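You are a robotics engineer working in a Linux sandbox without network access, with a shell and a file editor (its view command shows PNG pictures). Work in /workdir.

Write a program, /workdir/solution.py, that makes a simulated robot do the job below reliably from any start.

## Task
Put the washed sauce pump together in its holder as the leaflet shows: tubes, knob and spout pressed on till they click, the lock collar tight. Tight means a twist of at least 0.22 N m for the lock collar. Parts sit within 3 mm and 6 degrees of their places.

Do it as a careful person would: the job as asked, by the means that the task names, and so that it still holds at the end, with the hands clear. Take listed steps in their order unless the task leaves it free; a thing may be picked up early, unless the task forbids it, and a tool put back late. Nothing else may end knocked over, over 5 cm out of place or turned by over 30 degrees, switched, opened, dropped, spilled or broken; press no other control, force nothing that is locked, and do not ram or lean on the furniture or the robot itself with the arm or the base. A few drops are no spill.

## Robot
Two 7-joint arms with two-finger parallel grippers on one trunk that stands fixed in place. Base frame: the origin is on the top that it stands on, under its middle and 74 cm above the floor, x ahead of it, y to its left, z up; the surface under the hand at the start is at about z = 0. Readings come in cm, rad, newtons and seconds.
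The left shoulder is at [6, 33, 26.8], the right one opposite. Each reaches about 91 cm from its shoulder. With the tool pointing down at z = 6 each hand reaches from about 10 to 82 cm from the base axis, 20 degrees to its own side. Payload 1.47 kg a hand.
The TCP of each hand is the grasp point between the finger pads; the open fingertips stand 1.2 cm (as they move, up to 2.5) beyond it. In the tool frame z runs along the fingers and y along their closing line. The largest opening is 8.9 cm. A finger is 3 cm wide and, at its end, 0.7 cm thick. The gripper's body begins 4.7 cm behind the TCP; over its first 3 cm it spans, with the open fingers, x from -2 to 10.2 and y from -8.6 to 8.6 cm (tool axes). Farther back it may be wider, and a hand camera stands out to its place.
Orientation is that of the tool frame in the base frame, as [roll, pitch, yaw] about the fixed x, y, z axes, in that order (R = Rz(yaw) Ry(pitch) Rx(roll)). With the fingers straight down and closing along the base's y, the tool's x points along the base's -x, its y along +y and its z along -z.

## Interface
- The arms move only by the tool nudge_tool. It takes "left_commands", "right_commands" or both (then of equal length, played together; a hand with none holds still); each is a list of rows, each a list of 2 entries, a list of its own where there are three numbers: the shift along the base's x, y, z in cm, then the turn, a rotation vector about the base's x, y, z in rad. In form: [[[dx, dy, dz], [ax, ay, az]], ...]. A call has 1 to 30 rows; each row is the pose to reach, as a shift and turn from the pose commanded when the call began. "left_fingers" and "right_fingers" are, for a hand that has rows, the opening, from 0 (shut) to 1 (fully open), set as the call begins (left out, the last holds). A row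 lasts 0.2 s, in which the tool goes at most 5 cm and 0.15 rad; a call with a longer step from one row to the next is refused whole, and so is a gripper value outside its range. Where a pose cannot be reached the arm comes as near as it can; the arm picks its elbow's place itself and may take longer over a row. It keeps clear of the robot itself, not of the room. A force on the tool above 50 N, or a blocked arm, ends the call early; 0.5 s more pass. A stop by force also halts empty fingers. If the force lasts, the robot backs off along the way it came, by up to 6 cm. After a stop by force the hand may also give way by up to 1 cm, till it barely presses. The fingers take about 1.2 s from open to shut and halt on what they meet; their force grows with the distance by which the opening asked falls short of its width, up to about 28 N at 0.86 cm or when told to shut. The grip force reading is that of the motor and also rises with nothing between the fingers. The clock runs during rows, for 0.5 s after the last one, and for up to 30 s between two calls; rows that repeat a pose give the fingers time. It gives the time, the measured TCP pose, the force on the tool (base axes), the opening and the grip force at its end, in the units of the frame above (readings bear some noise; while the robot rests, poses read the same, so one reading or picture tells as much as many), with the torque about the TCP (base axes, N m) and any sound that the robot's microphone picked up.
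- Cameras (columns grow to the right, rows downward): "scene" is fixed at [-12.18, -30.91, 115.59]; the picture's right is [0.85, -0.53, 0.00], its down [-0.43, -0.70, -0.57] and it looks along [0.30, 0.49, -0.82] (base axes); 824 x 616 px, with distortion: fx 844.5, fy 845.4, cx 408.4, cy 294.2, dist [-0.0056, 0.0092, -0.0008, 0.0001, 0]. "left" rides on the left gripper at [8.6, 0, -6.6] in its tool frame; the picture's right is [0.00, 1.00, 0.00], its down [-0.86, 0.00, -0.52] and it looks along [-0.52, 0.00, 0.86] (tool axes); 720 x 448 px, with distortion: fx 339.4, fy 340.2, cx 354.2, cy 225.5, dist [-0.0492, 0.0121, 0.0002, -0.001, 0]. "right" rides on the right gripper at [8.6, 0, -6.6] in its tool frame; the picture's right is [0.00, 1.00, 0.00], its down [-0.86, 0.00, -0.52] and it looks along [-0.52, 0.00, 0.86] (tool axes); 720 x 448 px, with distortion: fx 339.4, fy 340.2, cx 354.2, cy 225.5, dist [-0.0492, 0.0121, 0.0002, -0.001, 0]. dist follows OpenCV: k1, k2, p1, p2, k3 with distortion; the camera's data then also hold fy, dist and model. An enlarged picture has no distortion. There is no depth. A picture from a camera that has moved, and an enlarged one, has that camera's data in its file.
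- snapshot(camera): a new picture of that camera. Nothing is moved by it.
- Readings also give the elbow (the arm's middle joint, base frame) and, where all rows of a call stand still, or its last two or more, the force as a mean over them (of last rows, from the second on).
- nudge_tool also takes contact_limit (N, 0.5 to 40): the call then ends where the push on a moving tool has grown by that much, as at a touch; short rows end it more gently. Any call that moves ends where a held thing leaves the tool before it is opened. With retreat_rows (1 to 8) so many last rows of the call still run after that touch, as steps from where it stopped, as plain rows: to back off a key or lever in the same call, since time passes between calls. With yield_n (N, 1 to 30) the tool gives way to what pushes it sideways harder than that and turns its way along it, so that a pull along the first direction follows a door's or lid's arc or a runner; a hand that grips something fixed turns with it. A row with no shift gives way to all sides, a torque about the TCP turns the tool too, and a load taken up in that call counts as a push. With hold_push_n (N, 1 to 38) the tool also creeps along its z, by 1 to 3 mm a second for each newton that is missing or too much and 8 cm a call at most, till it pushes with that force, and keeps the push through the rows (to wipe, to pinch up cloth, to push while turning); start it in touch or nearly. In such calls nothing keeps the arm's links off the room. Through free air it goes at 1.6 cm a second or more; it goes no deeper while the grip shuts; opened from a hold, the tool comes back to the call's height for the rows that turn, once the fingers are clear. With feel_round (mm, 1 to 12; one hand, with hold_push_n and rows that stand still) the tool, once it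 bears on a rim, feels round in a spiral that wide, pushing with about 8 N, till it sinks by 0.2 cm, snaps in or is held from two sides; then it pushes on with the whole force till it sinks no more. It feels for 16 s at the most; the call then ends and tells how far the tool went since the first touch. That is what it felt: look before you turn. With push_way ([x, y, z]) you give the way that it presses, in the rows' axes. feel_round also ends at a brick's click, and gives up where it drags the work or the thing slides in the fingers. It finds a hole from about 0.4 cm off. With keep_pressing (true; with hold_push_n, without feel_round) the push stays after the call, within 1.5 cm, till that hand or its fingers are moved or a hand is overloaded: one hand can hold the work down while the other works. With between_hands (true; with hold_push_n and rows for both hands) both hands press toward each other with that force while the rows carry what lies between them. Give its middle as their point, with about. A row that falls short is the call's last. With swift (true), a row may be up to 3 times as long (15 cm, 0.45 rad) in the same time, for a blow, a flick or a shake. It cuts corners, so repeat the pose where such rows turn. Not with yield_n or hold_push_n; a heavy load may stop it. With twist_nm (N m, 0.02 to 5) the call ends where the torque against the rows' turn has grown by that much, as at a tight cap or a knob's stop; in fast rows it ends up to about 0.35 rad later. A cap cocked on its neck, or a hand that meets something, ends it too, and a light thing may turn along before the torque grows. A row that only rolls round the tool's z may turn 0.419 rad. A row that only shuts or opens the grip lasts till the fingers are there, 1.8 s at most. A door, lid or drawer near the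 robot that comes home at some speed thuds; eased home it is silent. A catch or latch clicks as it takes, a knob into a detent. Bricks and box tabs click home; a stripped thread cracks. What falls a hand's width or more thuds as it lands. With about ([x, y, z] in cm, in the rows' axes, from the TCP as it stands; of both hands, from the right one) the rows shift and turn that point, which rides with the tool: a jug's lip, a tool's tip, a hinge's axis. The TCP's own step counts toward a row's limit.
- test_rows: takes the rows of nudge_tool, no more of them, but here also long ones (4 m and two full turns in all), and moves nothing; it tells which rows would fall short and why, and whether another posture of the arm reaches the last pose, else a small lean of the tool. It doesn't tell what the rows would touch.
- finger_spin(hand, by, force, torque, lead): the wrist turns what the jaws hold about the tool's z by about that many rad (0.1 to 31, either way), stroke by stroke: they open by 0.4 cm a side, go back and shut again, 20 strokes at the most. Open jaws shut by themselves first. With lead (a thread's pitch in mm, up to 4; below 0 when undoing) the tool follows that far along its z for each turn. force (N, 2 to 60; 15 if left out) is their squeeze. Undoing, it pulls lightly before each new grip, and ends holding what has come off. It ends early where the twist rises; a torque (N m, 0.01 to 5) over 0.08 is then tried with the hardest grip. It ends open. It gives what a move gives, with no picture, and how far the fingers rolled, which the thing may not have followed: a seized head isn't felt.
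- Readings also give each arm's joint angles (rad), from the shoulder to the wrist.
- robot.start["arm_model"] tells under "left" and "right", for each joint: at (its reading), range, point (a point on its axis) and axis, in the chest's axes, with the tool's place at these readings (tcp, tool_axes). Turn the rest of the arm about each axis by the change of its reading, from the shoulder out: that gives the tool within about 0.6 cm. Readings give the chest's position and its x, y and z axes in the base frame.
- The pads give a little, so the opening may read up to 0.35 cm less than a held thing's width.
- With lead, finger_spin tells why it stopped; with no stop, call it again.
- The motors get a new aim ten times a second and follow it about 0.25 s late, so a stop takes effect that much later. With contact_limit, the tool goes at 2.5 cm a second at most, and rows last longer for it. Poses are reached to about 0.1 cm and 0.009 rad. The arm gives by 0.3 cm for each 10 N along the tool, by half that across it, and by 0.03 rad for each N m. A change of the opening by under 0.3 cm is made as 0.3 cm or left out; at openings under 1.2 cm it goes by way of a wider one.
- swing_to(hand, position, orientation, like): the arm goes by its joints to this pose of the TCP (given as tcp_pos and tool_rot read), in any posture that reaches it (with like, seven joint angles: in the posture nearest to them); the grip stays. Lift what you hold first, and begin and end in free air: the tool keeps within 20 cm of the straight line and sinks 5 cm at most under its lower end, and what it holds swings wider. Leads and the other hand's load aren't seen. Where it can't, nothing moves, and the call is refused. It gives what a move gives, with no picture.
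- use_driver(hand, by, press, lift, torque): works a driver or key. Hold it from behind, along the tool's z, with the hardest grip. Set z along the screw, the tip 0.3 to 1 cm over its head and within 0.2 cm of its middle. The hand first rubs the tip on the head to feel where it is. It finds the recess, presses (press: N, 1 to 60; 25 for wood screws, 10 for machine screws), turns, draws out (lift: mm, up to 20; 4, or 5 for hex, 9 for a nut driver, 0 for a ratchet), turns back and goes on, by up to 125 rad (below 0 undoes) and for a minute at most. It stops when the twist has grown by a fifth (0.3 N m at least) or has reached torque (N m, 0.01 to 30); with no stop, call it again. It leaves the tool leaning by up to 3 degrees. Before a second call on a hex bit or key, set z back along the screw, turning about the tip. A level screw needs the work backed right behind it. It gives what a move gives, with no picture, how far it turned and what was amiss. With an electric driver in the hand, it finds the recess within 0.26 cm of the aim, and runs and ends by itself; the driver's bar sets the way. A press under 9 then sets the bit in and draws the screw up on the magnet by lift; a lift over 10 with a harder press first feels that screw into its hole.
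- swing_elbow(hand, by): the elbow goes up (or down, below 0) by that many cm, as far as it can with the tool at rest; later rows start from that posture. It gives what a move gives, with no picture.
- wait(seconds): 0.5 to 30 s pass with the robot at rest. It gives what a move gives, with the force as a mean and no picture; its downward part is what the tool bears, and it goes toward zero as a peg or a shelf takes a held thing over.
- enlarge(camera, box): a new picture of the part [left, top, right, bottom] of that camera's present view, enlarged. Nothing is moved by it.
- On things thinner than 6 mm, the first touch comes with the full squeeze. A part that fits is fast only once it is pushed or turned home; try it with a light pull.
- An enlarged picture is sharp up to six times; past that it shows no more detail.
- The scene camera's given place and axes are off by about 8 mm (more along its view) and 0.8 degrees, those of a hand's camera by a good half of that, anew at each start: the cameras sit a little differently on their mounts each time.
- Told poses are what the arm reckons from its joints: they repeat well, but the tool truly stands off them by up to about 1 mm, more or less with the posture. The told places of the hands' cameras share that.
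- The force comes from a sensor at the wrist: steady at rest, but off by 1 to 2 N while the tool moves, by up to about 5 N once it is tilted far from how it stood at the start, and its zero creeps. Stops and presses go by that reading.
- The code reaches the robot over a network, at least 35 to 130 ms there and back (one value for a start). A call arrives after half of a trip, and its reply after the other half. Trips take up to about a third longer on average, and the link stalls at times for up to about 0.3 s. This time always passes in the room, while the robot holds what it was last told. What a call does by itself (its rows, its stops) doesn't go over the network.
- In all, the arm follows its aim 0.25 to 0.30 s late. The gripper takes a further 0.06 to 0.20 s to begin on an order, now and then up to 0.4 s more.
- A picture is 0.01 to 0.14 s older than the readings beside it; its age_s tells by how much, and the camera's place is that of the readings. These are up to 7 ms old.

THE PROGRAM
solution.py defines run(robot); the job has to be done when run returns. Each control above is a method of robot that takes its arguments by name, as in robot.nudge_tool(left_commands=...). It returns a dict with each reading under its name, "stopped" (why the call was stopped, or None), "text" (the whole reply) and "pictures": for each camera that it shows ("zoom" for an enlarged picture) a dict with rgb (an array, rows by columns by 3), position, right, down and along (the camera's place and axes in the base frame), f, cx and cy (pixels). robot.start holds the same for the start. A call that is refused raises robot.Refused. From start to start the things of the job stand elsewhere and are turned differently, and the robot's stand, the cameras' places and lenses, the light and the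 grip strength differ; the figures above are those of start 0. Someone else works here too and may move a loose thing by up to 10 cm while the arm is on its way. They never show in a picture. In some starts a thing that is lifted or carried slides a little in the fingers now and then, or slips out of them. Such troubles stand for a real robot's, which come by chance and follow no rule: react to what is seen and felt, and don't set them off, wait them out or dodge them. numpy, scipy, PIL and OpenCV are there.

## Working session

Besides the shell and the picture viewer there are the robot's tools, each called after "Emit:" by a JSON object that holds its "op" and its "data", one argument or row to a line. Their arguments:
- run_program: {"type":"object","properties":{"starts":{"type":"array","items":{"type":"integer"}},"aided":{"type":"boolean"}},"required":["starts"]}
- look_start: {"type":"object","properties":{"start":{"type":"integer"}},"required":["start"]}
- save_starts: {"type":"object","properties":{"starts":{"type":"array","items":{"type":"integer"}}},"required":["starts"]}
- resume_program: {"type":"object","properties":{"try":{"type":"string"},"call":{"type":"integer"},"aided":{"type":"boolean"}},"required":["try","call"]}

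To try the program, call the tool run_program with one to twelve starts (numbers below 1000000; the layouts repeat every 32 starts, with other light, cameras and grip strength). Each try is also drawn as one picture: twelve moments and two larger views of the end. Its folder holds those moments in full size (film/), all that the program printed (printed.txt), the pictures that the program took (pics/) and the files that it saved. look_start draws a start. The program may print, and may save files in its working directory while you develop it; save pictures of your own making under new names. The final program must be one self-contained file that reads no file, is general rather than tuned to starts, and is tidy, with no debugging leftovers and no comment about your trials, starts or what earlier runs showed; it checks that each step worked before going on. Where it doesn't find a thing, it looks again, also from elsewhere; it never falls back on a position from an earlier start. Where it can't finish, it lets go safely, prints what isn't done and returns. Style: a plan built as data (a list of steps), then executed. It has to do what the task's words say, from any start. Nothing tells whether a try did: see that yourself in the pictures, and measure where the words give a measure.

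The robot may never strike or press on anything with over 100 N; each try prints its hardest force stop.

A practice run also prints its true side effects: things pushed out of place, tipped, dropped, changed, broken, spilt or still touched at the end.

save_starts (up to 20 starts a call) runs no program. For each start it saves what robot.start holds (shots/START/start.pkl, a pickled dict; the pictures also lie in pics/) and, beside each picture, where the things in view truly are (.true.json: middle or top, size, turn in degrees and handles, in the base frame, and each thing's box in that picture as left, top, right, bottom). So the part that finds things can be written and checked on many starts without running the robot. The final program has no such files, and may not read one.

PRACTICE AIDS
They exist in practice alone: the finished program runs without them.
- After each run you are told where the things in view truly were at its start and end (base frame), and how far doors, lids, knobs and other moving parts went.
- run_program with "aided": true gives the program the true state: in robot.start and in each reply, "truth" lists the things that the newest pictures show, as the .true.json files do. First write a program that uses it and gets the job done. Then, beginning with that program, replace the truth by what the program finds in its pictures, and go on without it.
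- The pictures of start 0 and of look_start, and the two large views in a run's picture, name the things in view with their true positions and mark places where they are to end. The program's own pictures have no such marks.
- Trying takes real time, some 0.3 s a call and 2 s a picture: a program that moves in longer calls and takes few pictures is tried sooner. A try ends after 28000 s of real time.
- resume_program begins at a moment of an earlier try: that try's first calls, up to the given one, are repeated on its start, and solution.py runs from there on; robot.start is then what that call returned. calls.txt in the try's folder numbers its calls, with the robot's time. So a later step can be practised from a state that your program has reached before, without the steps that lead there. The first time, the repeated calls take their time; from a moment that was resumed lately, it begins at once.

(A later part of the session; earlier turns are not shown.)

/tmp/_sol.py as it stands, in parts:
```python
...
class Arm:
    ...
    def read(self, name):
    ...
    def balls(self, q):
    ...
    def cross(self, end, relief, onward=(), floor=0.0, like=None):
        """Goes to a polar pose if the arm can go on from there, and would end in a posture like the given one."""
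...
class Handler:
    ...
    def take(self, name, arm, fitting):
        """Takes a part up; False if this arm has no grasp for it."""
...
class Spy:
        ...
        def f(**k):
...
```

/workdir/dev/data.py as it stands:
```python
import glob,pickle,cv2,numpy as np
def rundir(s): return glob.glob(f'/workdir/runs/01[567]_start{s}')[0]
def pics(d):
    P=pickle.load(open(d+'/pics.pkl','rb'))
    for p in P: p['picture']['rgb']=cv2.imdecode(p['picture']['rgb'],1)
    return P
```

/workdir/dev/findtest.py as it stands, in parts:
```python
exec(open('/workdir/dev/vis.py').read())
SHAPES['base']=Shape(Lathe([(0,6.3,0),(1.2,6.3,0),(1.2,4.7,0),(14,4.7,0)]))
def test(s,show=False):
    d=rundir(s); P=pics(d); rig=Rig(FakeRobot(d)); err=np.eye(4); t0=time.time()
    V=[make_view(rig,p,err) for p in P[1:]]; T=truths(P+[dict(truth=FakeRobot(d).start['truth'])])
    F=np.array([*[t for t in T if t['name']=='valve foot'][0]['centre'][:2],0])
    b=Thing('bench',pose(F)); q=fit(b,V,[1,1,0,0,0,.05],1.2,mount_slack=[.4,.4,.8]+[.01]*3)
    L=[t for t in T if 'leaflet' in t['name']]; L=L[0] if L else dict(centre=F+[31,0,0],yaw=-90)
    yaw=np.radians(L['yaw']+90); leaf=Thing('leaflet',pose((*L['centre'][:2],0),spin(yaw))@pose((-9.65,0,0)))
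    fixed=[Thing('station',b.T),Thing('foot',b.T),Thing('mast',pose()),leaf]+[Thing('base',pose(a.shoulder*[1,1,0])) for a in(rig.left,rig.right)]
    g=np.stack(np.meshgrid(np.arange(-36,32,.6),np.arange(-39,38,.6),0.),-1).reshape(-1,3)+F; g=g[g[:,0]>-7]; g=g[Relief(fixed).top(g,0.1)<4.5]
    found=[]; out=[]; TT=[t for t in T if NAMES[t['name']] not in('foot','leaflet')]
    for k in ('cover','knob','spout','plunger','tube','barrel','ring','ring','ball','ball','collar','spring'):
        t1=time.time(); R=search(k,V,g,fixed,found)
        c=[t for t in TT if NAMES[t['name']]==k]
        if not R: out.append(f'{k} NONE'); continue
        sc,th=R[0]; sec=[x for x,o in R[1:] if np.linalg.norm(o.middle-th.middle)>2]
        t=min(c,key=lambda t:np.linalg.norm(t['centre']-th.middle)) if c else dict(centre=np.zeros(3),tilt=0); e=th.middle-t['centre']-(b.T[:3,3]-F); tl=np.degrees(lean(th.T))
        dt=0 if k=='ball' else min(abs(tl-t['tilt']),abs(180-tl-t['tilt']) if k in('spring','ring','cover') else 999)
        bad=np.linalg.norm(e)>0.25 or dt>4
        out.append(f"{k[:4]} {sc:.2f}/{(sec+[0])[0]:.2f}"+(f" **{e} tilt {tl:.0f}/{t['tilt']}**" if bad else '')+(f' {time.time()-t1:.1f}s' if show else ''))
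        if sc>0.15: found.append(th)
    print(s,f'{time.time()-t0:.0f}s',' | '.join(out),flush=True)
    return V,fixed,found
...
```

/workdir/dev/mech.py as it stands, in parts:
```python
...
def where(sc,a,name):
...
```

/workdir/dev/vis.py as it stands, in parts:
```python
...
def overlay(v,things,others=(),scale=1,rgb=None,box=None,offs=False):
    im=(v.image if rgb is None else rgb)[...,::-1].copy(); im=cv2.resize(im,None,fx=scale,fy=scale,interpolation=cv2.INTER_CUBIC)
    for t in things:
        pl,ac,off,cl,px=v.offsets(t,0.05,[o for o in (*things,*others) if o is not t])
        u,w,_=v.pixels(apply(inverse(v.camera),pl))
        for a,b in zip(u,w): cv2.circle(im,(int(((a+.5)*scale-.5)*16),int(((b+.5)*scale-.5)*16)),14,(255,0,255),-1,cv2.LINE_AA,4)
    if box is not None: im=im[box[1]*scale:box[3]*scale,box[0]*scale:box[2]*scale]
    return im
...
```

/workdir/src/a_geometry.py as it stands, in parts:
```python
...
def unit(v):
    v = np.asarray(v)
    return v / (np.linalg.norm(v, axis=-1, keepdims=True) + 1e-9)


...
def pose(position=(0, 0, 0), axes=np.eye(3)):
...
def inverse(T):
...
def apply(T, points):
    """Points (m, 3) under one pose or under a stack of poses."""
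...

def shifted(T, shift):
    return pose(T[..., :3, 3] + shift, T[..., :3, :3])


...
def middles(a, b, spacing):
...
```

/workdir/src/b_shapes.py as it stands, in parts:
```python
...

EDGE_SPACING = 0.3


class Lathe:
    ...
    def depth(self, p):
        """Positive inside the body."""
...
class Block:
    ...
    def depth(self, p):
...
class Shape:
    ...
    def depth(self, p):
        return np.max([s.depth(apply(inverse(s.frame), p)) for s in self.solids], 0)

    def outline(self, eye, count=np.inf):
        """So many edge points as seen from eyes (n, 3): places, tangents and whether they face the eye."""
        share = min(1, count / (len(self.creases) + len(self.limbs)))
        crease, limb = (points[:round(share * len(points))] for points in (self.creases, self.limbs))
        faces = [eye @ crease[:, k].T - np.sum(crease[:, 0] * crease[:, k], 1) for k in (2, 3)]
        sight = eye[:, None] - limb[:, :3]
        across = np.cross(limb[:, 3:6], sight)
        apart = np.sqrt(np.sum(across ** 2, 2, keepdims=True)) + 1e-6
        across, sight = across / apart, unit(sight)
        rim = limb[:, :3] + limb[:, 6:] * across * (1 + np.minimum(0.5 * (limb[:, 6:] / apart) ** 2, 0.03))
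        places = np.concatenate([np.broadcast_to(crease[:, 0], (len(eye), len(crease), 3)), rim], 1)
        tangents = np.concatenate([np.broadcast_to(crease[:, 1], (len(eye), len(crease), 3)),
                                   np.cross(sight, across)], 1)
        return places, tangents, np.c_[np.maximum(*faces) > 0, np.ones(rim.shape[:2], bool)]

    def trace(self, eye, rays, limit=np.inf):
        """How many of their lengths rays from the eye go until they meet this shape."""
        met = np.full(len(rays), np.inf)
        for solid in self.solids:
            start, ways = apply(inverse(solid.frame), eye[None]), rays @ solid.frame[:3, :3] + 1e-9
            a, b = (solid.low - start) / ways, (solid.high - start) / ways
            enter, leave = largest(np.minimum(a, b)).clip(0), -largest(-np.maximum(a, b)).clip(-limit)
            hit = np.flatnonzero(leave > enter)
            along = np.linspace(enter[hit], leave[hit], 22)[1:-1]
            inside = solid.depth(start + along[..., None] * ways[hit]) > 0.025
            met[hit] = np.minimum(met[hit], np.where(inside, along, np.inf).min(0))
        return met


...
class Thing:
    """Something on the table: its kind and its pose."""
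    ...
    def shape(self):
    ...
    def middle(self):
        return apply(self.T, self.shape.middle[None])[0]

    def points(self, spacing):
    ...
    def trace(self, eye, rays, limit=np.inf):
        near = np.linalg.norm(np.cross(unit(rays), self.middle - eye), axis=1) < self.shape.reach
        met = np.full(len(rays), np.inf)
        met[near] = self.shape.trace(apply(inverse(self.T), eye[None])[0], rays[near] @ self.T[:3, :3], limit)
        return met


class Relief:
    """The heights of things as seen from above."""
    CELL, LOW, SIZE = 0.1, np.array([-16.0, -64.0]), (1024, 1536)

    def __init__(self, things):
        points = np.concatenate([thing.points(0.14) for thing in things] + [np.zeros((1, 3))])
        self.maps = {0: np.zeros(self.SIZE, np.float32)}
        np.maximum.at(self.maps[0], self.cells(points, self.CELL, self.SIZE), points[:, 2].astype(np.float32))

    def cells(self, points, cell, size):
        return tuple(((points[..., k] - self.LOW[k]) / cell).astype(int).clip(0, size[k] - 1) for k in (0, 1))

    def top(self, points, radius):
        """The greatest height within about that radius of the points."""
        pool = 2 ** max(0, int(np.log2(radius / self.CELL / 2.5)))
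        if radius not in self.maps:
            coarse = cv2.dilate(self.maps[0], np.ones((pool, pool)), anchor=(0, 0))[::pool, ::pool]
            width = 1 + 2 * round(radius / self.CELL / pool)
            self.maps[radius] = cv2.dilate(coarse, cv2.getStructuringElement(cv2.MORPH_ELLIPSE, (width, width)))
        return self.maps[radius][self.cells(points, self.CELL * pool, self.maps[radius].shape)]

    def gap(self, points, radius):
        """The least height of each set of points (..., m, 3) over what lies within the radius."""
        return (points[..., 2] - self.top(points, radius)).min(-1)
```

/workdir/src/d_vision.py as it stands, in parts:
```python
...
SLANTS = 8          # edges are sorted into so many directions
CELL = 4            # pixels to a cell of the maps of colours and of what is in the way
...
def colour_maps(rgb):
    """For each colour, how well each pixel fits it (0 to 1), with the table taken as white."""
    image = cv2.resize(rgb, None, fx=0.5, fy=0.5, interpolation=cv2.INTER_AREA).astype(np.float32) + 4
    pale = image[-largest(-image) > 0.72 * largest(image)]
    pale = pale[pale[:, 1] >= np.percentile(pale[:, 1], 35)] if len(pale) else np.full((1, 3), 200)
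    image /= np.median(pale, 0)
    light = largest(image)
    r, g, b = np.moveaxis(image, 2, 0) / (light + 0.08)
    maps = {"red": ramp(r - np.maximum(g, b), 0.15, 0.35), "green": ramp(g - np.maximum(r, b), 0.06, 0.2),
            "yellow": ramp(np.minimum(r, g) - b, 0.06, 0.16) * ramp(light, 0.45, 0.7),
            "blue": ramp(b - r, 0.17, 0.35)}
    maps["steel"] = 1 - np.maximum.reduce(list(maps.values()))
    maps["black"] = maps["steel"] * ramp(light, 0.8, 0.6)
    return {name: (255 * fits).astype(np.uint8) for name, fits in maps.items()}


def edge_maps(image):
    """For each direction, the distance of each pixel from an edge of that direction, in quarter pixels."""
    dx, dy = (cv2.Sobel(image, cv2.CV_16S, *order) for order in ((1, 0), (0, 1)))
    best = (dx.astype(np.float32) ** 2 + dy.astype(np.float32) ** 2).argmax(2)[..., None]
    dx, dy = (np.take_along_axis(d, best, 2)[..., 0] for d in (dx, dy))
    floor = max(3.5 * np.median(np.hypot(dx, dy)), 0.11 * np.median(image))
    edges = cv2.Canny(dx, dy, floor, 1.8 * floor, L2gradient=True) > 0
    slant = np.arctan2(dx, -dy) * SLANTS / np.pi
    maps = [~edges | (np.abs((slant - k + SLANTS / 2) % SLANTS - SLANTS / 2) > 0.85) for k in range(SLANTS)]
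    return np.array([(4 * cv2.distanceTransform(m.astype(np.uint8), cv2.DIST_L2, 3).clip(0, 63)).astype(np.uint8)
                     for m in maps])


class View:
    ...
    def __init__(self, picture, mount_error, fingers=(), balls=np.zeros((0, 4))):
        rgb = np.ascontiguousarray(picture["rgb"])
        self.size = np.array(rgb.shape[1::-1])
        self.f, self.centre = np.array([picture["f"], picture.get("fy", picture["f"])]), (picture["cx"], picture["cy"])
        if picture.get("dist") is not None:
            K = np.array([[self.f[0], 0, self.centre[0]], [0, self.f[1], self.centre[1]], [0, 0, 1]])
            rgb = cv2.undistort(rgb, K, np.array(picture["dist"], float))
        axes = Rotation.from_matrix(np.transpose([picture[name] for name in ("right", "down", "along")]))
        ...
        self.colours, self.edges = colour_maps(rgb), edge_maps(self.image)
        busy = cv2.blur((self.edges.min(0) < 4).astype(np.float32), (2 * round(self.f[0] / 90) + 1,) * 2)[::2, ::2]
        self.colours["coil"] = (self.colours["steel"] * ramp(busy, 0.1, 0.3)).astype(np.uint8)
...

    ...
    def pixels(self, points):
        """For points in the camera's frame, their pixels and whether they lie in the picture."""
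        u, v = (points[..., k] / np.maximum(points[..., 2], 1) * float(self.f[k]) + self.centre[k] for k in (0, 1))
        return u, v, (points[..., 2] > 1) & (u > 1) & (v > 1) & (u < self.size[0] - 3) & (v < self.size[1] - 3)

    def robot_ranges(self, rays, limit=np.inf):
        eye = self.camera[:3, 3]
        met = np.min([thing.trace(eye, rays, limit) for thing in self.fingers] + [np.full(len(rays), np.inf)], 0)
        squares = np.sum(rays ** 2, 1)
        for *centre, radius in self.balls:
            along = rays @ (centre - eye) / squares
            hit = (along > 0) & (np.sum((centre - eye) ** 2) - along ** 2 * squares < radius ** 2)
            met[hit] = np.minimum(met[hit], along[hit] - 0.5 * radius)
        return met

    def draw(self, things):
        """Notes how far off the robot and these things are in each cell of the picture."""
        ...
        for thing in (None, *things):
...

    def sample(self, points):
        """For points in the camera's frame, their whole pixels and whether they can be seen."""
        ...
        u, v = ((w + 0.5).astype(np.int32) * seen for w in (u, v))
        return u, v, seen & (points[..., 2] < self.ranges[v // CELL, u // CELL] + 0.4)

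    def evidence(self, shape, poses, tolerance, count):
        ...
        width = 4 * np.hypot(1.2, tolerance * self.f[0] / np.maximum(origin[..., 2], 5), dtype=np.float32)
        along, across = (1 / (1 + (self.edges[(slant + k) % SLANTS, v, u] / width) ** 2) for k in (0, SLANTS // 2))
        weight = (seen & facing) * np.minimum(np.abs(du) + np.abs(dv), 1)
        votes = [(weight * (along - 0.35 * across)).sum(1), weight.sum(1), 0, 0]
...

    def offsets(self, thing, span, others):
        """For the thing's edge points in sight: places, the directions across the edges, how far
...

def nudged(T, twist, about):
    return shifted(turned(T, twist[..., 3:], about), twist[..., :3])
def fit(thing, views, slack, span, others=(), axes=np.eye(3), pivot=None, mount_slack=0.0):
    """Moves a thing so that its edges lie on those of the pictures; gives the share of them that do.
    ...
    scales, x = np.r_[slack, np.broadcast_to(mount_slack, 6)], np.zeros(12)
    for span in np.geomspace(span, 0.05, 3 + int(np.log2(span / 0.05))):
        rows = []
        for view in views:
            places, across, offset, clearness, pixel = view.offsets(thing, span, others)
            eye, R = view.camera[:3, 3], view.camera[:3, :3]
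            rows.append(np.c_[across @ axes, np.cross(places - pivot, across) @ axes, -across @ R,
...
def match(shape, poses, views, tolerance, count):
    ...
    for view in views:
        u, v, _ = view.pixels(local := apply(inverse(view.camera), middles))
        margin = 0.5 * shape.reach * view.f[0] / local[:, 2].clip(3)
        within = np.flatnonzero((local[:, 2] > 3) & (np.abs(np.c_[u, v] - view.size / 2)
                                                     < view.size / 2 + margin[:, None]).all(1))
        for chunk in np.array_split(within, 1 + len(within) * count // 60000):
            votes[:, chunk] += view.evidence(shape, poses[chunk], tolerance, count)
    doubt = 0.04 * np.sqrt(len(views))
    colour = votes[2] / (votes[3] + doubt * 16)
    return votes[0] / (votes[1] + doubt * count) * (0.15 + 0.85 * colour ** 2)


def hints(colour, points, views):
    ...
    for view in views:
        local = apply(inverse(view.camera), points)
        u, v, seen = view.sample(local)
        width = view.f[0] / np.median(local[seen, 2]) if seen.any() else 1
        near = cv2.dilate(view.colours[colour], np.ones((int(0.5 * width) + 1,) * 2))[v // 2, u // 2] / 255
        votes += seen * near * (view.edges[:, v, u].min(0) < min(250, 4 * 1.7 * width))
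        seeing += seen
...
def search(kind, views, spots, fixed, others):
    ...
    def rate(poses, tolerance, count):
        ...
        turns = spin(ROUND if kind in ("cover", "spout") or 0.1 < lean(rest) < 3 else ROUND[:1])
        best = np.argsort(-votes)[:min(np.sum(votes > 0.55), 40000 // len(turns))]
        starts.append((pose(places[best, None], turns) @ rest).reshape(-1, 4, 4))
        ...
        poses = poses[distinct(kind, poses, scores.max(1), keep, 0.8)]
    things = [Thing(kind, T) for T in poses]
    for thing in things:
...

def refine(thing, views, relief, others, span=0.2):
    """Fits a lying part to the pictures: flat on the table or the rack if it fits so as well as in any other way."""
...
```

View /tmp/m.png

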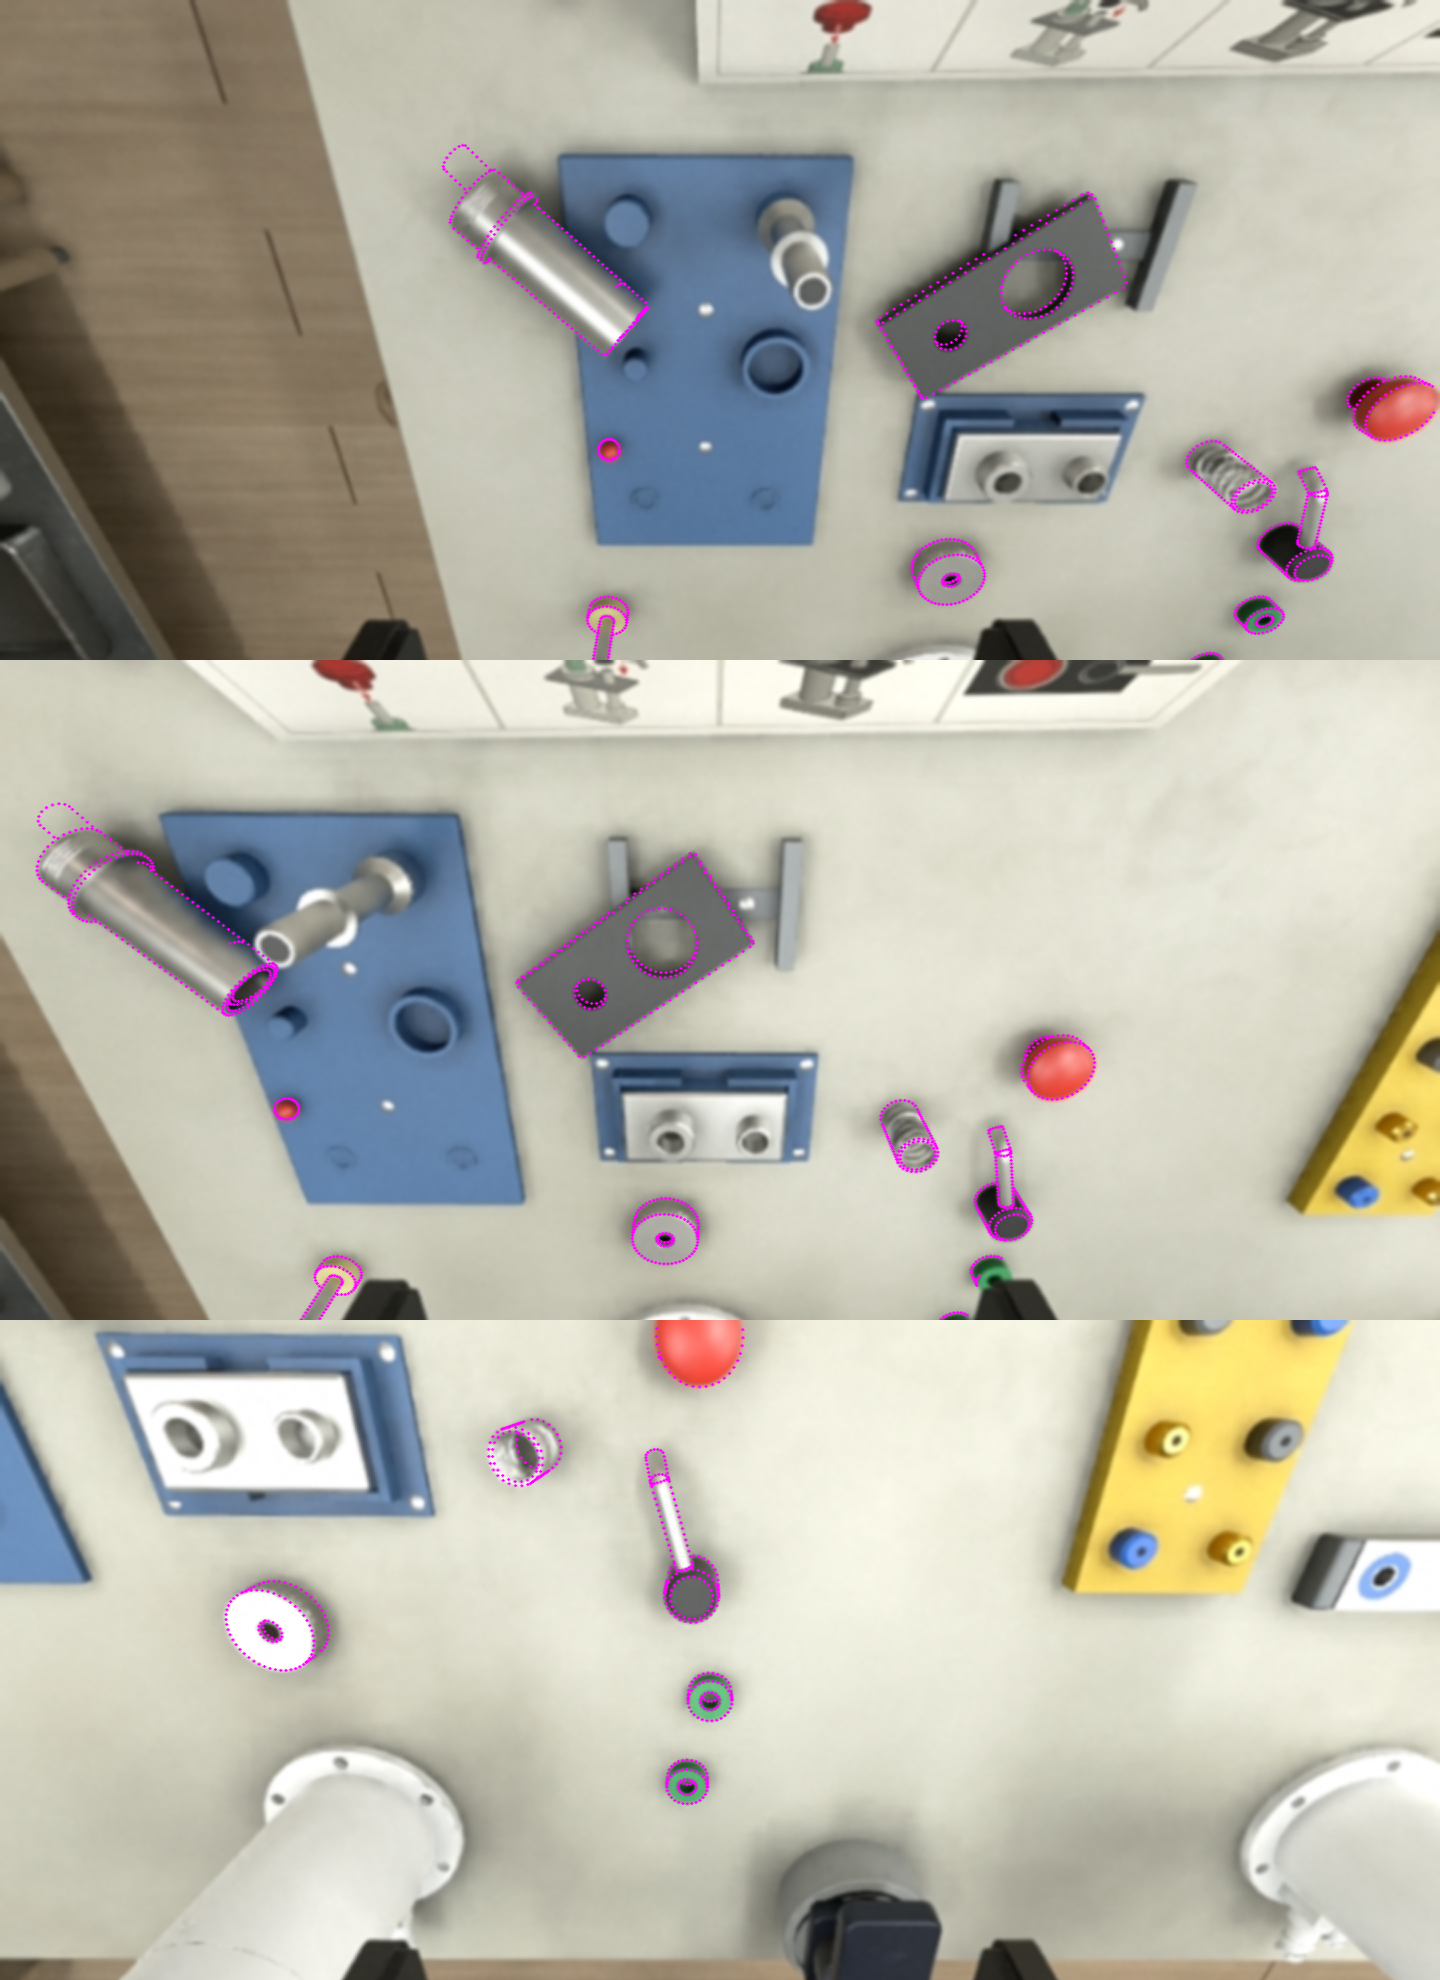

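```bash
cd /workdir; python - <<'E'
s=open('src/b_shapes.py').read()
s=s.replace('''            start, ways = apply(inverse(solid.frame), eye[None]), rays @ solid.frame[:3, :3] + 1e-9
''','''            start, ways = local(solid.frame, eye), rays @ solid.frame[:3, :3] + 1e-9
''')
s=s.replace('''            along = np.linspace(enter[hit], leave[hit], 22)[1:-1]
            inside = solid.depth(start + along[..., None] * ways[hit]) > 0.025
            met[hit] = np.minimum(met[hit], np.where(inside, along, np.inf).min(0))
''','''            if len(hit):
                along = enter[hit] + MARCH * (leave - enter)[hit]
                inside = solid.depth(start + along[..., None] * ways[hit]) > 0.025
                met[hit] = np.minimum(met[hit], np.where(inside, along, np.inf).min(0))
''')
s=s.replace("EDGE_SPACING = 0.3\n","EDGE_SPACING = 0.3\nMARCH = middles(0, 1, 0.05)[:, None]      # where a ray is sampled on its way through a solid's box\n")
s=s.replace("s.depth(apply(inverse(s.frame), p))","s.depth(local(s.frame, p))")
old=s[s.index("        near = np.linalg.norm(np.cross(unit(rays), self.middle - eye)"):s.index("class Relief")]
s=s.replace(old,'''        way, met = self.middle - eye, np.full(len(rays), np.inf)
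        near = way @ way - (rays @ way) ** 2 / np.einsum("ij,ij->i", rays, rays) < self.shape.reach ** 2
        if near.any():
            met[near] = self.shape.trace(local(self.T, eye), rays[near] @ self.T[:3, :3], limit)
        return met


''')
s=s.replace("        return apply(self.T, self.shape.middle[None])[0]","        return self.T[:3, :3] @ self.shape.middle + self.T[:3, 3]")
s=s.replace("np.sqrt(np.sum(across ** 2, 2, keepdims=True)) + 1e-6","np.sqrt(np.einsum(\"ijk,ijk->ij\", across, across))[..., None] + 1e-6")
open('src/b_shapes.py','w').write(s)
s=open('src/a_geometry.py').read()
s=s.replace('''def shifted(''','''def local(T, points):
    """Points in the frame of a pose."""
    return (points - T[:3, 3]) @ T[:3, :3]


def shifted(''')
s=s.replace("    return v / (np.linalg.norm(v, axis=-1, keepdims=True) + 1e-9)","    return v / (np.sqrt(np.einsum(\"...k,...k\", v, v))[..., None] + 1e-9)")
open('src/a_geometry.py','w').write(s)

s=open('src/d_vision.py').read()
old=s[s.index("    def robot_ranges("):s.index("    def draw(")]
s=s.replace(old,'''    def robot_ranges(self, rays, limit=np.inf):
        """How many of their lengths rays from the camera go until they meet the robot."""
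        eye, lengths = self.camera[:3, 3], np.linalg.norm(rays, axis=1)
        ways, radii = (self.balls[:, :3] - eye).astype(np.float32), self.balls[:, 3].astype(np.float32)
        along = unit(rays).astype(np.float32) @ ways.T
        hit = (along > 0) & (np.sum(ways ** 2, 1) - along ** 2 < radii ** 2)
        met = np.where(hit, along - radii / 2, np.inf).min(1, initial=np.inf) / lengths
        return np.min([met] + [thing.trace(eye, rays, limit) for thing in self.fingers], 0)

''')
old=s[s.index("    def offsets("):s.index("def nudged(")]
s=s.replace(old,'''    def outline(self, thing, others):
        """The places and tangents of those edge points of a thing that are in sight, in its own frame."""
        camera = self.camera
        eye = camera[:3, 3]
        places, tangents, seen = (found[0] for found in thing.shape.outline(local(thing.T, eye)[None]))
        rays = apply(thing.T, places) - eye
        seen &= self.pixels(rays @ camera[:3, :3])[2]
        seen &= np.abs(np.sum(unit(rays) * (tangents @ thing.T[:3, :3].T), 1)) < 0.95
        seen[seen] = self.robot_ranges(rays[seen], 1) > 1
        for other in (thing, *others) if seen.any() else ():
            seen[seen] = other.trace(eye, rays[seen], 1) > 1
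        return places[seen], tangents[seen]

    def offsets(self, places, tangents, span):
        """For edge points: the direction across the edge, how far off that way (within about span)
        the picture has an edge, how clear that is, and the size of a pixel there."""
        camera = self.camera
        across = unit(np.cross(places - camera[:3, 3], tangents))
        pixel = local(camera, places)[:, 2] / self.f[0]
        reach = np.hypot(span, 1.5 * pixel)
        marks = np.linspace(-2, 2, 1 + 2 * int(np.clip(np.mean(2.5 * reach / pixel), 5, 40)))
        lines = places[:, None] + (reach[:, None] * marks)[..., None] * across[:, None]
        profile = 0
        for along in (-0.07, 0, 0.07):
            u, v, _ = self.pixels(local(camera, lines + along * tangents[:, None]).astype(np.float32))
            profile += cv2.remap(self.image, u, v, cv2.INTER_LINEAR, borderMode=cv2.BORDER_REPLICATE) / 3
        slope = np.linalg.norm(np.gradient(profile, marks[1] - marks[0], axis=1), axis=2) * (pixel / reach)[:, None]
        left, middle, right = slope[:, :-2], slope[:, 1:-1], slope[:, 2:]
        faint = 2.5 + 0.028 * profile[:, 1:-1, 1]
        clearness = (middle >= np.maximum(left, right)) * middle ** 2 / (middle ** 2 + faint ** 2)
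        peak = np.arange(len(places)), (clearness * np.exp(-marks[1:-1] ** 2 / 2)).argmax(1)
        between = 0.5 * (left - right)[peak] / np.minimum((left - 2 * middle + right)[peak], -1e-6)
        offset = reach * (marks[1:-1][peak[1]] + between.clip(-0.5, 0.5) * (marks[1] - marks[0]))
        return across, offset, clearness[peak], pixel


''')
s=s.replace('''    for span in np.geomspace(span, 0.05, 3 + int(np.log2(span / 0.05))):
        rows = []
        for view in views:
            places, across, offset, clearness, pixel = view.offsets(thing, span, others)
''','''    spans = np.geomspace(span, 0.05, 3 + int(np.log2(span / 0.05)))
    for span in spans:
        if span in spans[[0, -2]]:
            outlines = [(view, *view.outline(thing, others)) for view in views]
        rows = [np.zeros((0, 15))]
        for view, places, tangents in (outline for outline in outlines if len(outline[1])):
            places = apply(thing.T, places)
            across, offset, clearness, pixel = view.offsets(places, tangents @ thing.T[:3, :3].T, span)
''')
s=s.replace("u, v, _ = view.pixels(local := apply(inverse(view.camera), middles))\n        margin = 0.5 * shape.reach * view.f[0] / local[:, 2].clip(3)\n        within = np.flatnonzero((local[:, 2] > 3)","u, v, _ = view.pixels(points := local(view.camera, middles))\n        margin = 0.5 * shape.reach * view.f[0] / points[:, 2].clip(3)\n        within = np.flatnonzero((points[:, 2] > 3)")
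s=s.replace("1 + len(within) * count // 60000):","1 + len(within) * count // 30000) if len(within) else ():")
s=s.replace('''        local = apply(inverse(view.camera), points)
        u, v, seen = view.sample(local)
        width = view.f[0] / np.median(local[seen, 2]) if seen.any() else 1
''','''        u, v, seen = view.sample(seen_as := local(view.camera, points))
        width = view.f[0] / np.median(seen_as[seen, 2]) if seen.any() else 1
''')
s=s.replace("(view.edges[:, v, u].min(0) < min(250, 4 * 1.7 * width))","(view.edges[SLANTS, v, u] < min(250, 4 * 1.7 * width))")
s=s.replace('''for k in range(SLANTS)]
''','''for k in range(SLANTS)] + [~edges]
''').replace("(self.edges.min(0) < 4)","(self.edges[SLANTS] < 4)").replace('For each direction, the distance','For each direction and then for any, the distance')
s=s.replace('''    maps["black"] =''','''    maps.update({name: cv2.dilate(maps[name], np.ones((2, 2))) for name in ("red", "green", "yellow")})
    maps["black"] =''')
s=s.replace('''        along, across = (1 / (1 + (self.edges[(slant + k) % SLANTS, v, u] / width) ** 2) for k in (0, SLANTS // 2))
''','''        pixel, area = v * int(self.size[0]) + u, int(self.size.prod())
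        along, across = (1 / (1 + (self.edges.take((slant + k & SLANTS - 1) * area + pixel) / width) ** 2)
                         for k in (0, SLANTS // 2))
''')
s=s.replace("self.ranges[v // CELL, u // CELL] + 0.4","self.ranges.take(v // CELL * self.ranges.shape[1] + u // CELL) + 0.4")
s=s.replace("float(self.f[k]) + self.centre[k]","float(self.f[k]) + float(self.centre[k])")
s=s.replace("40000 // len(turns)","14000 // len(turns)")
old=s[s.index("    things = [Thing(kind, T) for T in poses]"):s.index("def refine(")]
s=s.replace(old,'''    scores = rate(poses, 0.07, 300)
    things = [Thing(kind, T) for T in poses[scores >= scores.max() - 0.12]]
    qualities = np.array([refine(thing, views, everything, fixed + others) for thing in things])
    scores = (rate(np.array([thing.T for thing in things]), 0.06, 400) + qualities) / 2
    return [(scores[k], things[k]) for k in np.argsort(-scores)]


''')
s=s.replace("doubt = 0.04 * np.sqrt(len(views))\n    colour = votes[2] / (votes[3] + doubt * 16)\n    return votes[0] / (votes[1] + doubt * count) * (0.15 + 0.85 * colour ** 2)",
"doubt = 0.04 * np.sqrt(len(views))\n    colour = votes[2] / (votes[3] + doubt * 16)\n    count = min(count, len(shape.creases) + len(shape.limbs))\n    return votes[0] / (votes[1] + doubt * count) * (0.15 + 0.85 * colour ** 2)")
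open('src/d_vision.py','w').write(s)
s=open('dev/vis.py').read()
s=s.replace("pl,ac,off,cl,px=v.offsets(t,0.05,[o for o in (*things,*others) if o is not t])","pl=apply(t.T,v.outline(t,[o for o in (*things,*others) if o is not t])[0])")
open('dev/vis.py','w').write(s)
s=open('dev/findtest.py').read()
s=s.replace("found=[]; out=[]","tube=Thing('tube',b.T@pose((14.5,16,.8))); q=fit(tube,V,[.2,.2,0,.02,.02,0],.2,fixed); found=[tube]; out=[f'tube {q:.2f}']").replace("'plunger','tube',","'plunger',")
open('dev/findtest.py','w').write(s)
E
export OMP_NUM_THREADS=1 OPENBLAS_NUM_THREADS=1; python dev/findtest.py 131; (python dev/findtest.py $(seq 128 143) > /tmp/a.txt 2>&1 & python dev/findtest.py $(seq 144 159) > /tmp/b.txt 2>&1; wait); cat /tmp/a.txt /tmp/b.txt
```

```text
131 19s tube 0.68 | cove 0.72/0.00 1.7s | knob 0.72/0.00 0.9s | spou 0.65/0.00 4.0s | plun 0.68/0.00 **[-0.    0.07  0.26] tilt 1/0** 1.0s | barr 0.29/0.26 **[-22.43 -25.16   1.77] tilt 173/97** 2.9s | ring 0.79/0.76 0.7s | ring 0.72/0.00 0.6s | ball 0.77/0.74 0.5s | ball 0.75/0.00 0.5s | coll 0.36/0.33 **[21.33 -0.58 -0.16] tilt 174/0** 2.5s | spri 0.66/0.00 1.9s
128 17s tube 0.67 | cove 0.69/0.00 | knob 0.73/0.00 | spou 0.66/0.00 | plun 0.60/0.00 **[-0.05 -0.02  0.3 ] tilt 0/0** | barr 0.30/0.00 **[ 24.92 -39.89   2.23] tilt 173/87** | ring 0.74/0.70 | ring 0.70/0.00 | ball 0.84/0.79 | ball 0.80/0.00 | coll 0.65/0.00 | spri 0.62/0.00
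129 19s tube 0.70 | cove 0.79/0.00 | knob 0.73/0.00 | spou 0.61/0.52 | plun 0.63/0.00 | barr 0.31/0.27 **[  5.84 -58.03   1.71] tilt 178/85** | ring 0.78/0.74 | ring 0.74/0.00 | ball 0.76/0.71 | ball 0.71/0.00 | coll 0.63/0.00 | spri 0.69/0.00
130 20s tube 0.67 | cove 0.53/0.00 | knob 0.71/0.00 | spou 0.59/0.50 | plun 0.66/0.00 **[-0.06 -0.    0.26] tilt 0/0** | barr 0.28/0.24 **[ -5.93 -18.95   1.58] tilt 178/85** | ring 0.72/0.68 | ring 0.69/0.00 | ball 0.78/0.78 | ball 0.78/0.00 | coll 0.62/0.40 | spri 0.56/0.00
131 18s tube 0.68 | cove 0.73/0.00 | knob 0.73/0.00 | spou 0.65/0.00 | plun 0.68/0.00 **[-0.    0.07  0.25] tilt 1/0** | barr 0.29/0.19 **[-22.39 -25.18   1.78] tilt 174/97** | ring 0.79/0.72 | ring 0.77/0.00 | ball 0.77/0.73 | ball 0.74/0.00 | coll 0.42/0.35 **[21.17 -0.5  -0.35] tilt 159/0** | spri 0.66/0.00
132 20s tube 0.57 | cove 0.56/0.00 | knob 0.59/0.00 | spou 0.50/0.41 **[-0.27  0.22 -0.51] tilt 2/0** | plun 0.42/0.00 | barr 0.26/0.20 **[ 21.29 -53.93   2.37] tilt 177/87** | ring 0.56/0.53 | ring 0.53/0.00 | ball 0.59/0.52 | ball 0.51/0.00 | coll 0.49/0.48 **[-0.06 -0.09 -0.16] tilt 4/0** | spri 0.62/0.00
133 19s tube 0.66 | cove 0.72/0.00 | knob 0.74/0.00 | spou 0.65/0.00 | plun 0.54/0.00 **[-0.01  0.06  0.32] tilt 0/0** | barr 0.30/0.28 **[-22.73  13.34   2.85] tilt 180/87** | ring 0.71/0.65 | ring 0.56/0.00 | ball 0.77/0.77 | ball 0.76/0.00 | coll 0.64/0.00 | spri 0.63/0.00
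134 19s tube 0.68 | cove 0.76/0.00 | knob 0.71/0.00 | spou 0.58/0.46 | plun 0.64/0.00 **[ 0.02 -0.    0.29] tilt 0/0** | barr 0.31/0.25 **[ -2.51 -36.86   1.43] tilt 175/87** | ring 0.73/0.69 | ring 0.68/0.00 | ball 0.82/0.79 | ball 0.78/0.00 | coll 0.68/0.00 | spri 0.67/0.00
135 19s tube 0.67 | cove 0.70/0.00 | knob 0.75/0.00 | spou 0.61/0.00 | plun 0.67/0.00 **[-0.02  0.06  0.32] tilt 0/0** | barr 0.33/0.30 **[-43.77   6.81   2.53] tilt 178/86** | ring 0.73/0.00 | ring 0.64/0.00 | ball 0.81/0.77 | ball 0.79/0.00 | coll 0.68/0.00 | spri 0.62/0.00
136 18s tube 0.68 | cove 0.73/0.00 | knob 0.75/0.00 | spou 0.63/0.00 | plun 0.56/0.00 **[ 0.04 -0.02  0.32] tilt 0/0** | barr 0.28/0.18 **[-20.35 -37.64   1.55] tilt 179/87** | ring 0.75/0.00 | ring 0.55/0.00 **[-0.01  0.03  0.14] tilt 7/0** | ball 0.85/0.85 | ball 0.86/0.00 | coll 0.59/0.34 | spri 0.65/0.00
137 19s tube 0.68 | cove 0.73/0.00 | knob 0.72/0.00 | spou 0.61/0.00 | plun 0.61/0.00 **[-0.01 -0.02  0.3 ] tilt 0/0** | barr 0.60/0.00 | ring 0.74/0.71 | ring 0.70/0.00 | ball 0.83/0.77 | ball 0.77/0.00 | coll 0.63/0.00 | spri 0.65/0.00
138 19s tube 0.45 | cove 0.51/0.00 **[-0.2   0.1  -0.31] tilt 4/4** | knob 0.50/0.00 | spou 0.47/0.00 **[-0.25 -0.14 -0.05] tilt 0/0** | plun 0.42/0.00 | barr 0.47/0.00 **[-0.36  0.01 -0.23] tilt 88/87** | ring 0.52/0.46 **[-0.05 -0.09 -0.14] tilt 5/0** | ring 0.47/0.00 **[-0.37  0.    0.  ] tilt 0/0** | ball 0.60/0.53 **[-0.07 -0.07 -0.26] tilt 5/0** | ball 0.52/0.00 **[-0.33  0.03 -0.05] tilt 0/0** | coll 0.51/0.00 **[-0.33  0.   -0.05] tilt 0/0** | spri 0.49/0.48 **[-0.35  0.27 -0.85] tilt 0/0**
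139 17s tube 0.66 | cove 0.68/0.00 | knob 0.74/0.00 | spou 0.65/0.54 | plun 0.60/0.00 | barr 0.31/0.31 **[-20.18   8.1    3.65] tilt 180/87** | ring 0.69/0.68 | ring 0.67/0.00 | ball 0.84/0.80 | ball 0.79/0.00 | coll 0.69/0.00 | spri 0.62/0.00
140 17s tube 0.68 | cove 0.82/0.00 | knob 0.76/0.00 | spou 0.67/0.00 | plun 0.45/0.00 | barr 0.27/0.00 **[-44.13 -42.48   2.9 ] tilt 171/87** | ring 0.70/0.67 | ring 0.67/0.00 | ball 0.87/0.78 | ball 0.79/0.00 | coll 0.36/0.33 **[37.58 15.18  0.99] tilt 104/0** | spri 0.61/0.00
141 17s tube 0.69 | cove 0.78/0.00 | knob 0.76/0.00 | spou 0.63/0.00 | plun 0.62/0.00 **[-0.02  0.05  0.27] tilt 0/0** | barr 0.30/0.30 **[-20.57 -48.98   2.85] tilt 180/87** | ring 0.76/0.70 | ring 0.70/0.00 | ball 0.86/0.82 | ball 0.81/0.00 | coll 0.73/0.00 | spri 0.63/0.00
142 18s tube 0.67 | cove 0.69/0.00 | knob 0.74/0.00 | spou 0.59/0.00 | plun 0.39/0.00 **[-0.32 -0.06  0.02] tilt 96/96** | barr 0.52/0.27 | ring 0.71/0.63 | ring 0.63/0.00 | ball 0.77/0.74 | ball 0.74/0.00 | coll 0.68/0.00 | spri 0.57/0.00
143 18s tube 0.68 | cove 0.56/0.00 **[-0.07 -0.05 -0.23] tilt 12/20** | knob 0.71/0.00 | spou 0.64/0.00 | plun 0.41/0.00 | barr 0.52/0.00 | ring 0.70/0.67 | ring 0.67/0.00 | ball 0.80/0.79 | ball 0.79/0.00 | coll 0.70/0.00 | spri 0.61/0.00
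144 19s tube 0.68 | cove 0.70/0.00 | knob 0.73/0.00 | spou 0.63/0.00 | plun 0.63/0.00 | barr 0.31/0.30 **[-37.1  -68.11   3.65] tilt 180/87** | ring 0.76/0.72 | ring 0.71/0.00 | ball 0.83/0.80 | ball 0.80/0.00 | coll 0.76/0.00 | spri 0.66/0.00
145 18s tube 0.66 | cove 0.77/0.00 | knob 0.75/0.00 | spou 0.57/0.00 | plun 0.63/0.00 **[ 0.01 -0.01  0.3 ] tilt 0/0** | barr 0.53/0.30 | ring 0.75/0.72 | ring 0.72/0.00 | ball 0.80/0.78 | ball 0.76/0.00 | coll 0.72/0.00 | spri 0.65/0.00
146 18s tube 0.69 | cove 0.79/0.00 | knob 0.69/0.00 | spou 0.63/0.00 | plun 0.63/0.00 **[0.   0.01 0.27] tilt 0/0** | barr 0.30/0.29 **[-18.07 -14.92   1.62] tilt 179/87** | ring 0.74/0.00 | ring 0.72/0.00 | ball 0.82/0.80 | ball 0.80/0.00 | coll 0.61/0.39 **[-0.07  0.1  -0.03] tilt 4/0** | spri 0.60/0.00
147 19s tube 0.68 | cove 0.73/0.00 | knob 0.75/0.00 | spou 0.65/0.00 | plun 0.65/0.00 | barr 0.32/0.30 **[-36.06 -71.77   3.28] tilt 170/87** | ring 0.76/0.75 | ring 0.75/0.00 | ball 0.80/0.80 | ball 0.78/0.00 | coll 0.70/0.00 | spri 0.65/0.00
148 18s tube 0.68 | cove 0.68/0.00 | knob 0.75/0.00 | spou 0.61/0.49 | plun 0.63/0.00 **[-0.04  0.02  0.27] tilt 0/0** | barr 0.37/0.31 **[-40.71  -1.89   3.85] tilt 176/87** | ring 0.61/0.00 **[-0.01  0.01  0.06] tilt 5/0** | ring 0.32/0.00 **[ 0.47  0.03 -0.2 ] tilt 19/0** | ball 0.83/0.81 | ball 0.81/0.00 | coll 0.72/0.00 | spri 0.65/0.00
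149 21s tube 0.69 | cove 0.76/0.00 | knob 0.77/0.00 | spou 0.69/0.00 | plun 0.53/0.00 **[-0.01  0.    0.33] tilt 0/0** | barr 0.28/0.28 **[-31.12 -51.     2.45] tilt 177/87** | ring 0.76/0.72 | ring 0.73/0.00 | ball 0.85/0.82 | ball 0.82/0.00 | coll 0.56/0.38 **[-0.08  0.01 -0.07] tilt 8/0** | spri 0.59/0.00
150 19s tube 0.73 | cove 0.76/0.00 | knob 0.78/0.00 | spou 0.60/0.00 | plun 0.65/0.00 **[-0.03  0.06  0.32] tilt 0/0** | barr 0.32/0.28 **[-34.4   -6.03   4.19] tilt 167/87** | ring 0.74/0.72 | ring 0.71/0.00 | ball 0.85/0.00 | ball 0.73/0.00 | coll 0.67/0.00 | spri 0.65/0.00
151 18s tube 0.70 | cove 0.65/0.00 | knob 0.77/0.00 | spou 0.62/0.44 | plun 0.63/0.00 **[-0.02  0.    0.31] tilt 0/0** | barr 0.56/0.00 | ring 0.72/0.00 | ring 0.63/0.00 | ball 0.79/0.78 | ball 0.78/0.00 | coll 0.72/0.00 | spri 0.68/0.00
152 18s tube 0.67 | cove 0.82/0.00 | knob 0.74/0.00 | spou 0.62/0.00 | plun 0.63/0.00 **[ 0.05 -0.03  0.32] tilt 0/0** | barr 0.60/0.00 | ring 0.70/0.67 | ring 0.67/0.00 | ball 0.83/0.00 | ball 0.73/0.00 | coll 0.73/0.00 | spri 0.69/0.00
153 20s tube 0.69 | cove 0.73/0.00 | knob 0.72/0.00 | spou 0.67/0.00 | plun 0.32/0.23 **[ 0.48 -0.75 -1.14] tilt 69/47** | barr 0.54/0.00 | ring 0.75/0.73 | ring 0.71/0.00 | ball 0.80/0.76 | ball 0.74/0.00 | coll 0.71/0.00 | spri 0.61/0.00
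154 18s tube 0.71 | cove 0.74/0.00 | knob 0.76/0.00 | spou 0.65/0.00 | plun 0.63/0.00 **[-0.05 -0.05  0.27] tilt 1/0** | barr 0.30/0.00 **[  8.01 -40.86   2.53] tilt 166/87** | ring 0.75/0.73 | ring 0.73/0.00 | ball 0.77/0.75 | ball 0.75/0.00 | coll 0.60/0.43 | spri 0.61/0.00
155 17s tube 0.69 | cove 0.72/0.00 | knob 0.74/0.00 | spou 0.66/0.00 | plun 0.57/0.00 **[0.04 0.02 0.33] tilt 0/0** | barr 0.31/0.00 **[ 28.52 -30.8    2.28] tilt 174/87** | ring 0.76/0.73 | ring 0.72/0.00 | ball 0.79/0.73 | ball 0.72/0.00 | coll 0.41/0.39 **[-0.05  0.54 -0.14] tilt 173/0** | spri 0.67/0.00
156 18s tube 0.68 | cove 0.79/0.00 | knob 0.75/0.00 | spou 0.66/0.00 | plun 0.65/0.00 **[ 0.01 -0.    0.31] tilt 0/0** | barr 0.30/0.00 **[ 29.84 -39.4    2.57] tilt 177/87** | ring 0.72/0.71 | ring 0.71/0.00 | ball 0.84/0.00 | ball 0.52/0.43 **[-0.03  0.19  0.51] tilt 7/0** | coll 0.66/0.00 | spri 0.67/0.00
157 18s tube 0.68 | cove 0.70/0.00 | knob 0.76/0.00 | spou 0.65/0.00 | plun 0.52/0.00 | barr 0.31/0.27 **[ 29.31 -25.45   2.45] tilt 177/87** | ring 0.76/0.00 | ring 0.52/0.32 **[-0.07 -0.01  0.17] tilt 8/0** | ball 0.83/0.73 | ball 0.73/0.00 | coll 0.59/0.44 | spri 0.65/0.00
158 18s tube 0.67 | cove 0.80/0.00 | knob 0.72/0.00 | spou 0.65/0.00 | plun 0.62/0.00 **[0.02 0.04 0.31] tilt 0/0** | barr 0.35/0.27 **[-27.26   7.26   2.85] tilt 166/86** | ring 0.73/0.69 | ring 0.70/0.00 | ball 0.77/0.71 | ball 0.76/0.00 | coll 0.71/0.00 | spri 0.59/0.00
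159 19s tube 0.69 | cove 0.66/0.00 | knob 0.73/0.00 | spou 0.64/0.00 | plun 0.50/0.00 | barr 0.36/0.30 **[-31.74   9.66   2.96] tilt 170/87** | ring 0.76/0.75 | ring 0.74/0.00 | ball 0.78/0.78 | ball 0.77/0.00 | coll 0.71/0.00 | spri 0.64/0.00
```

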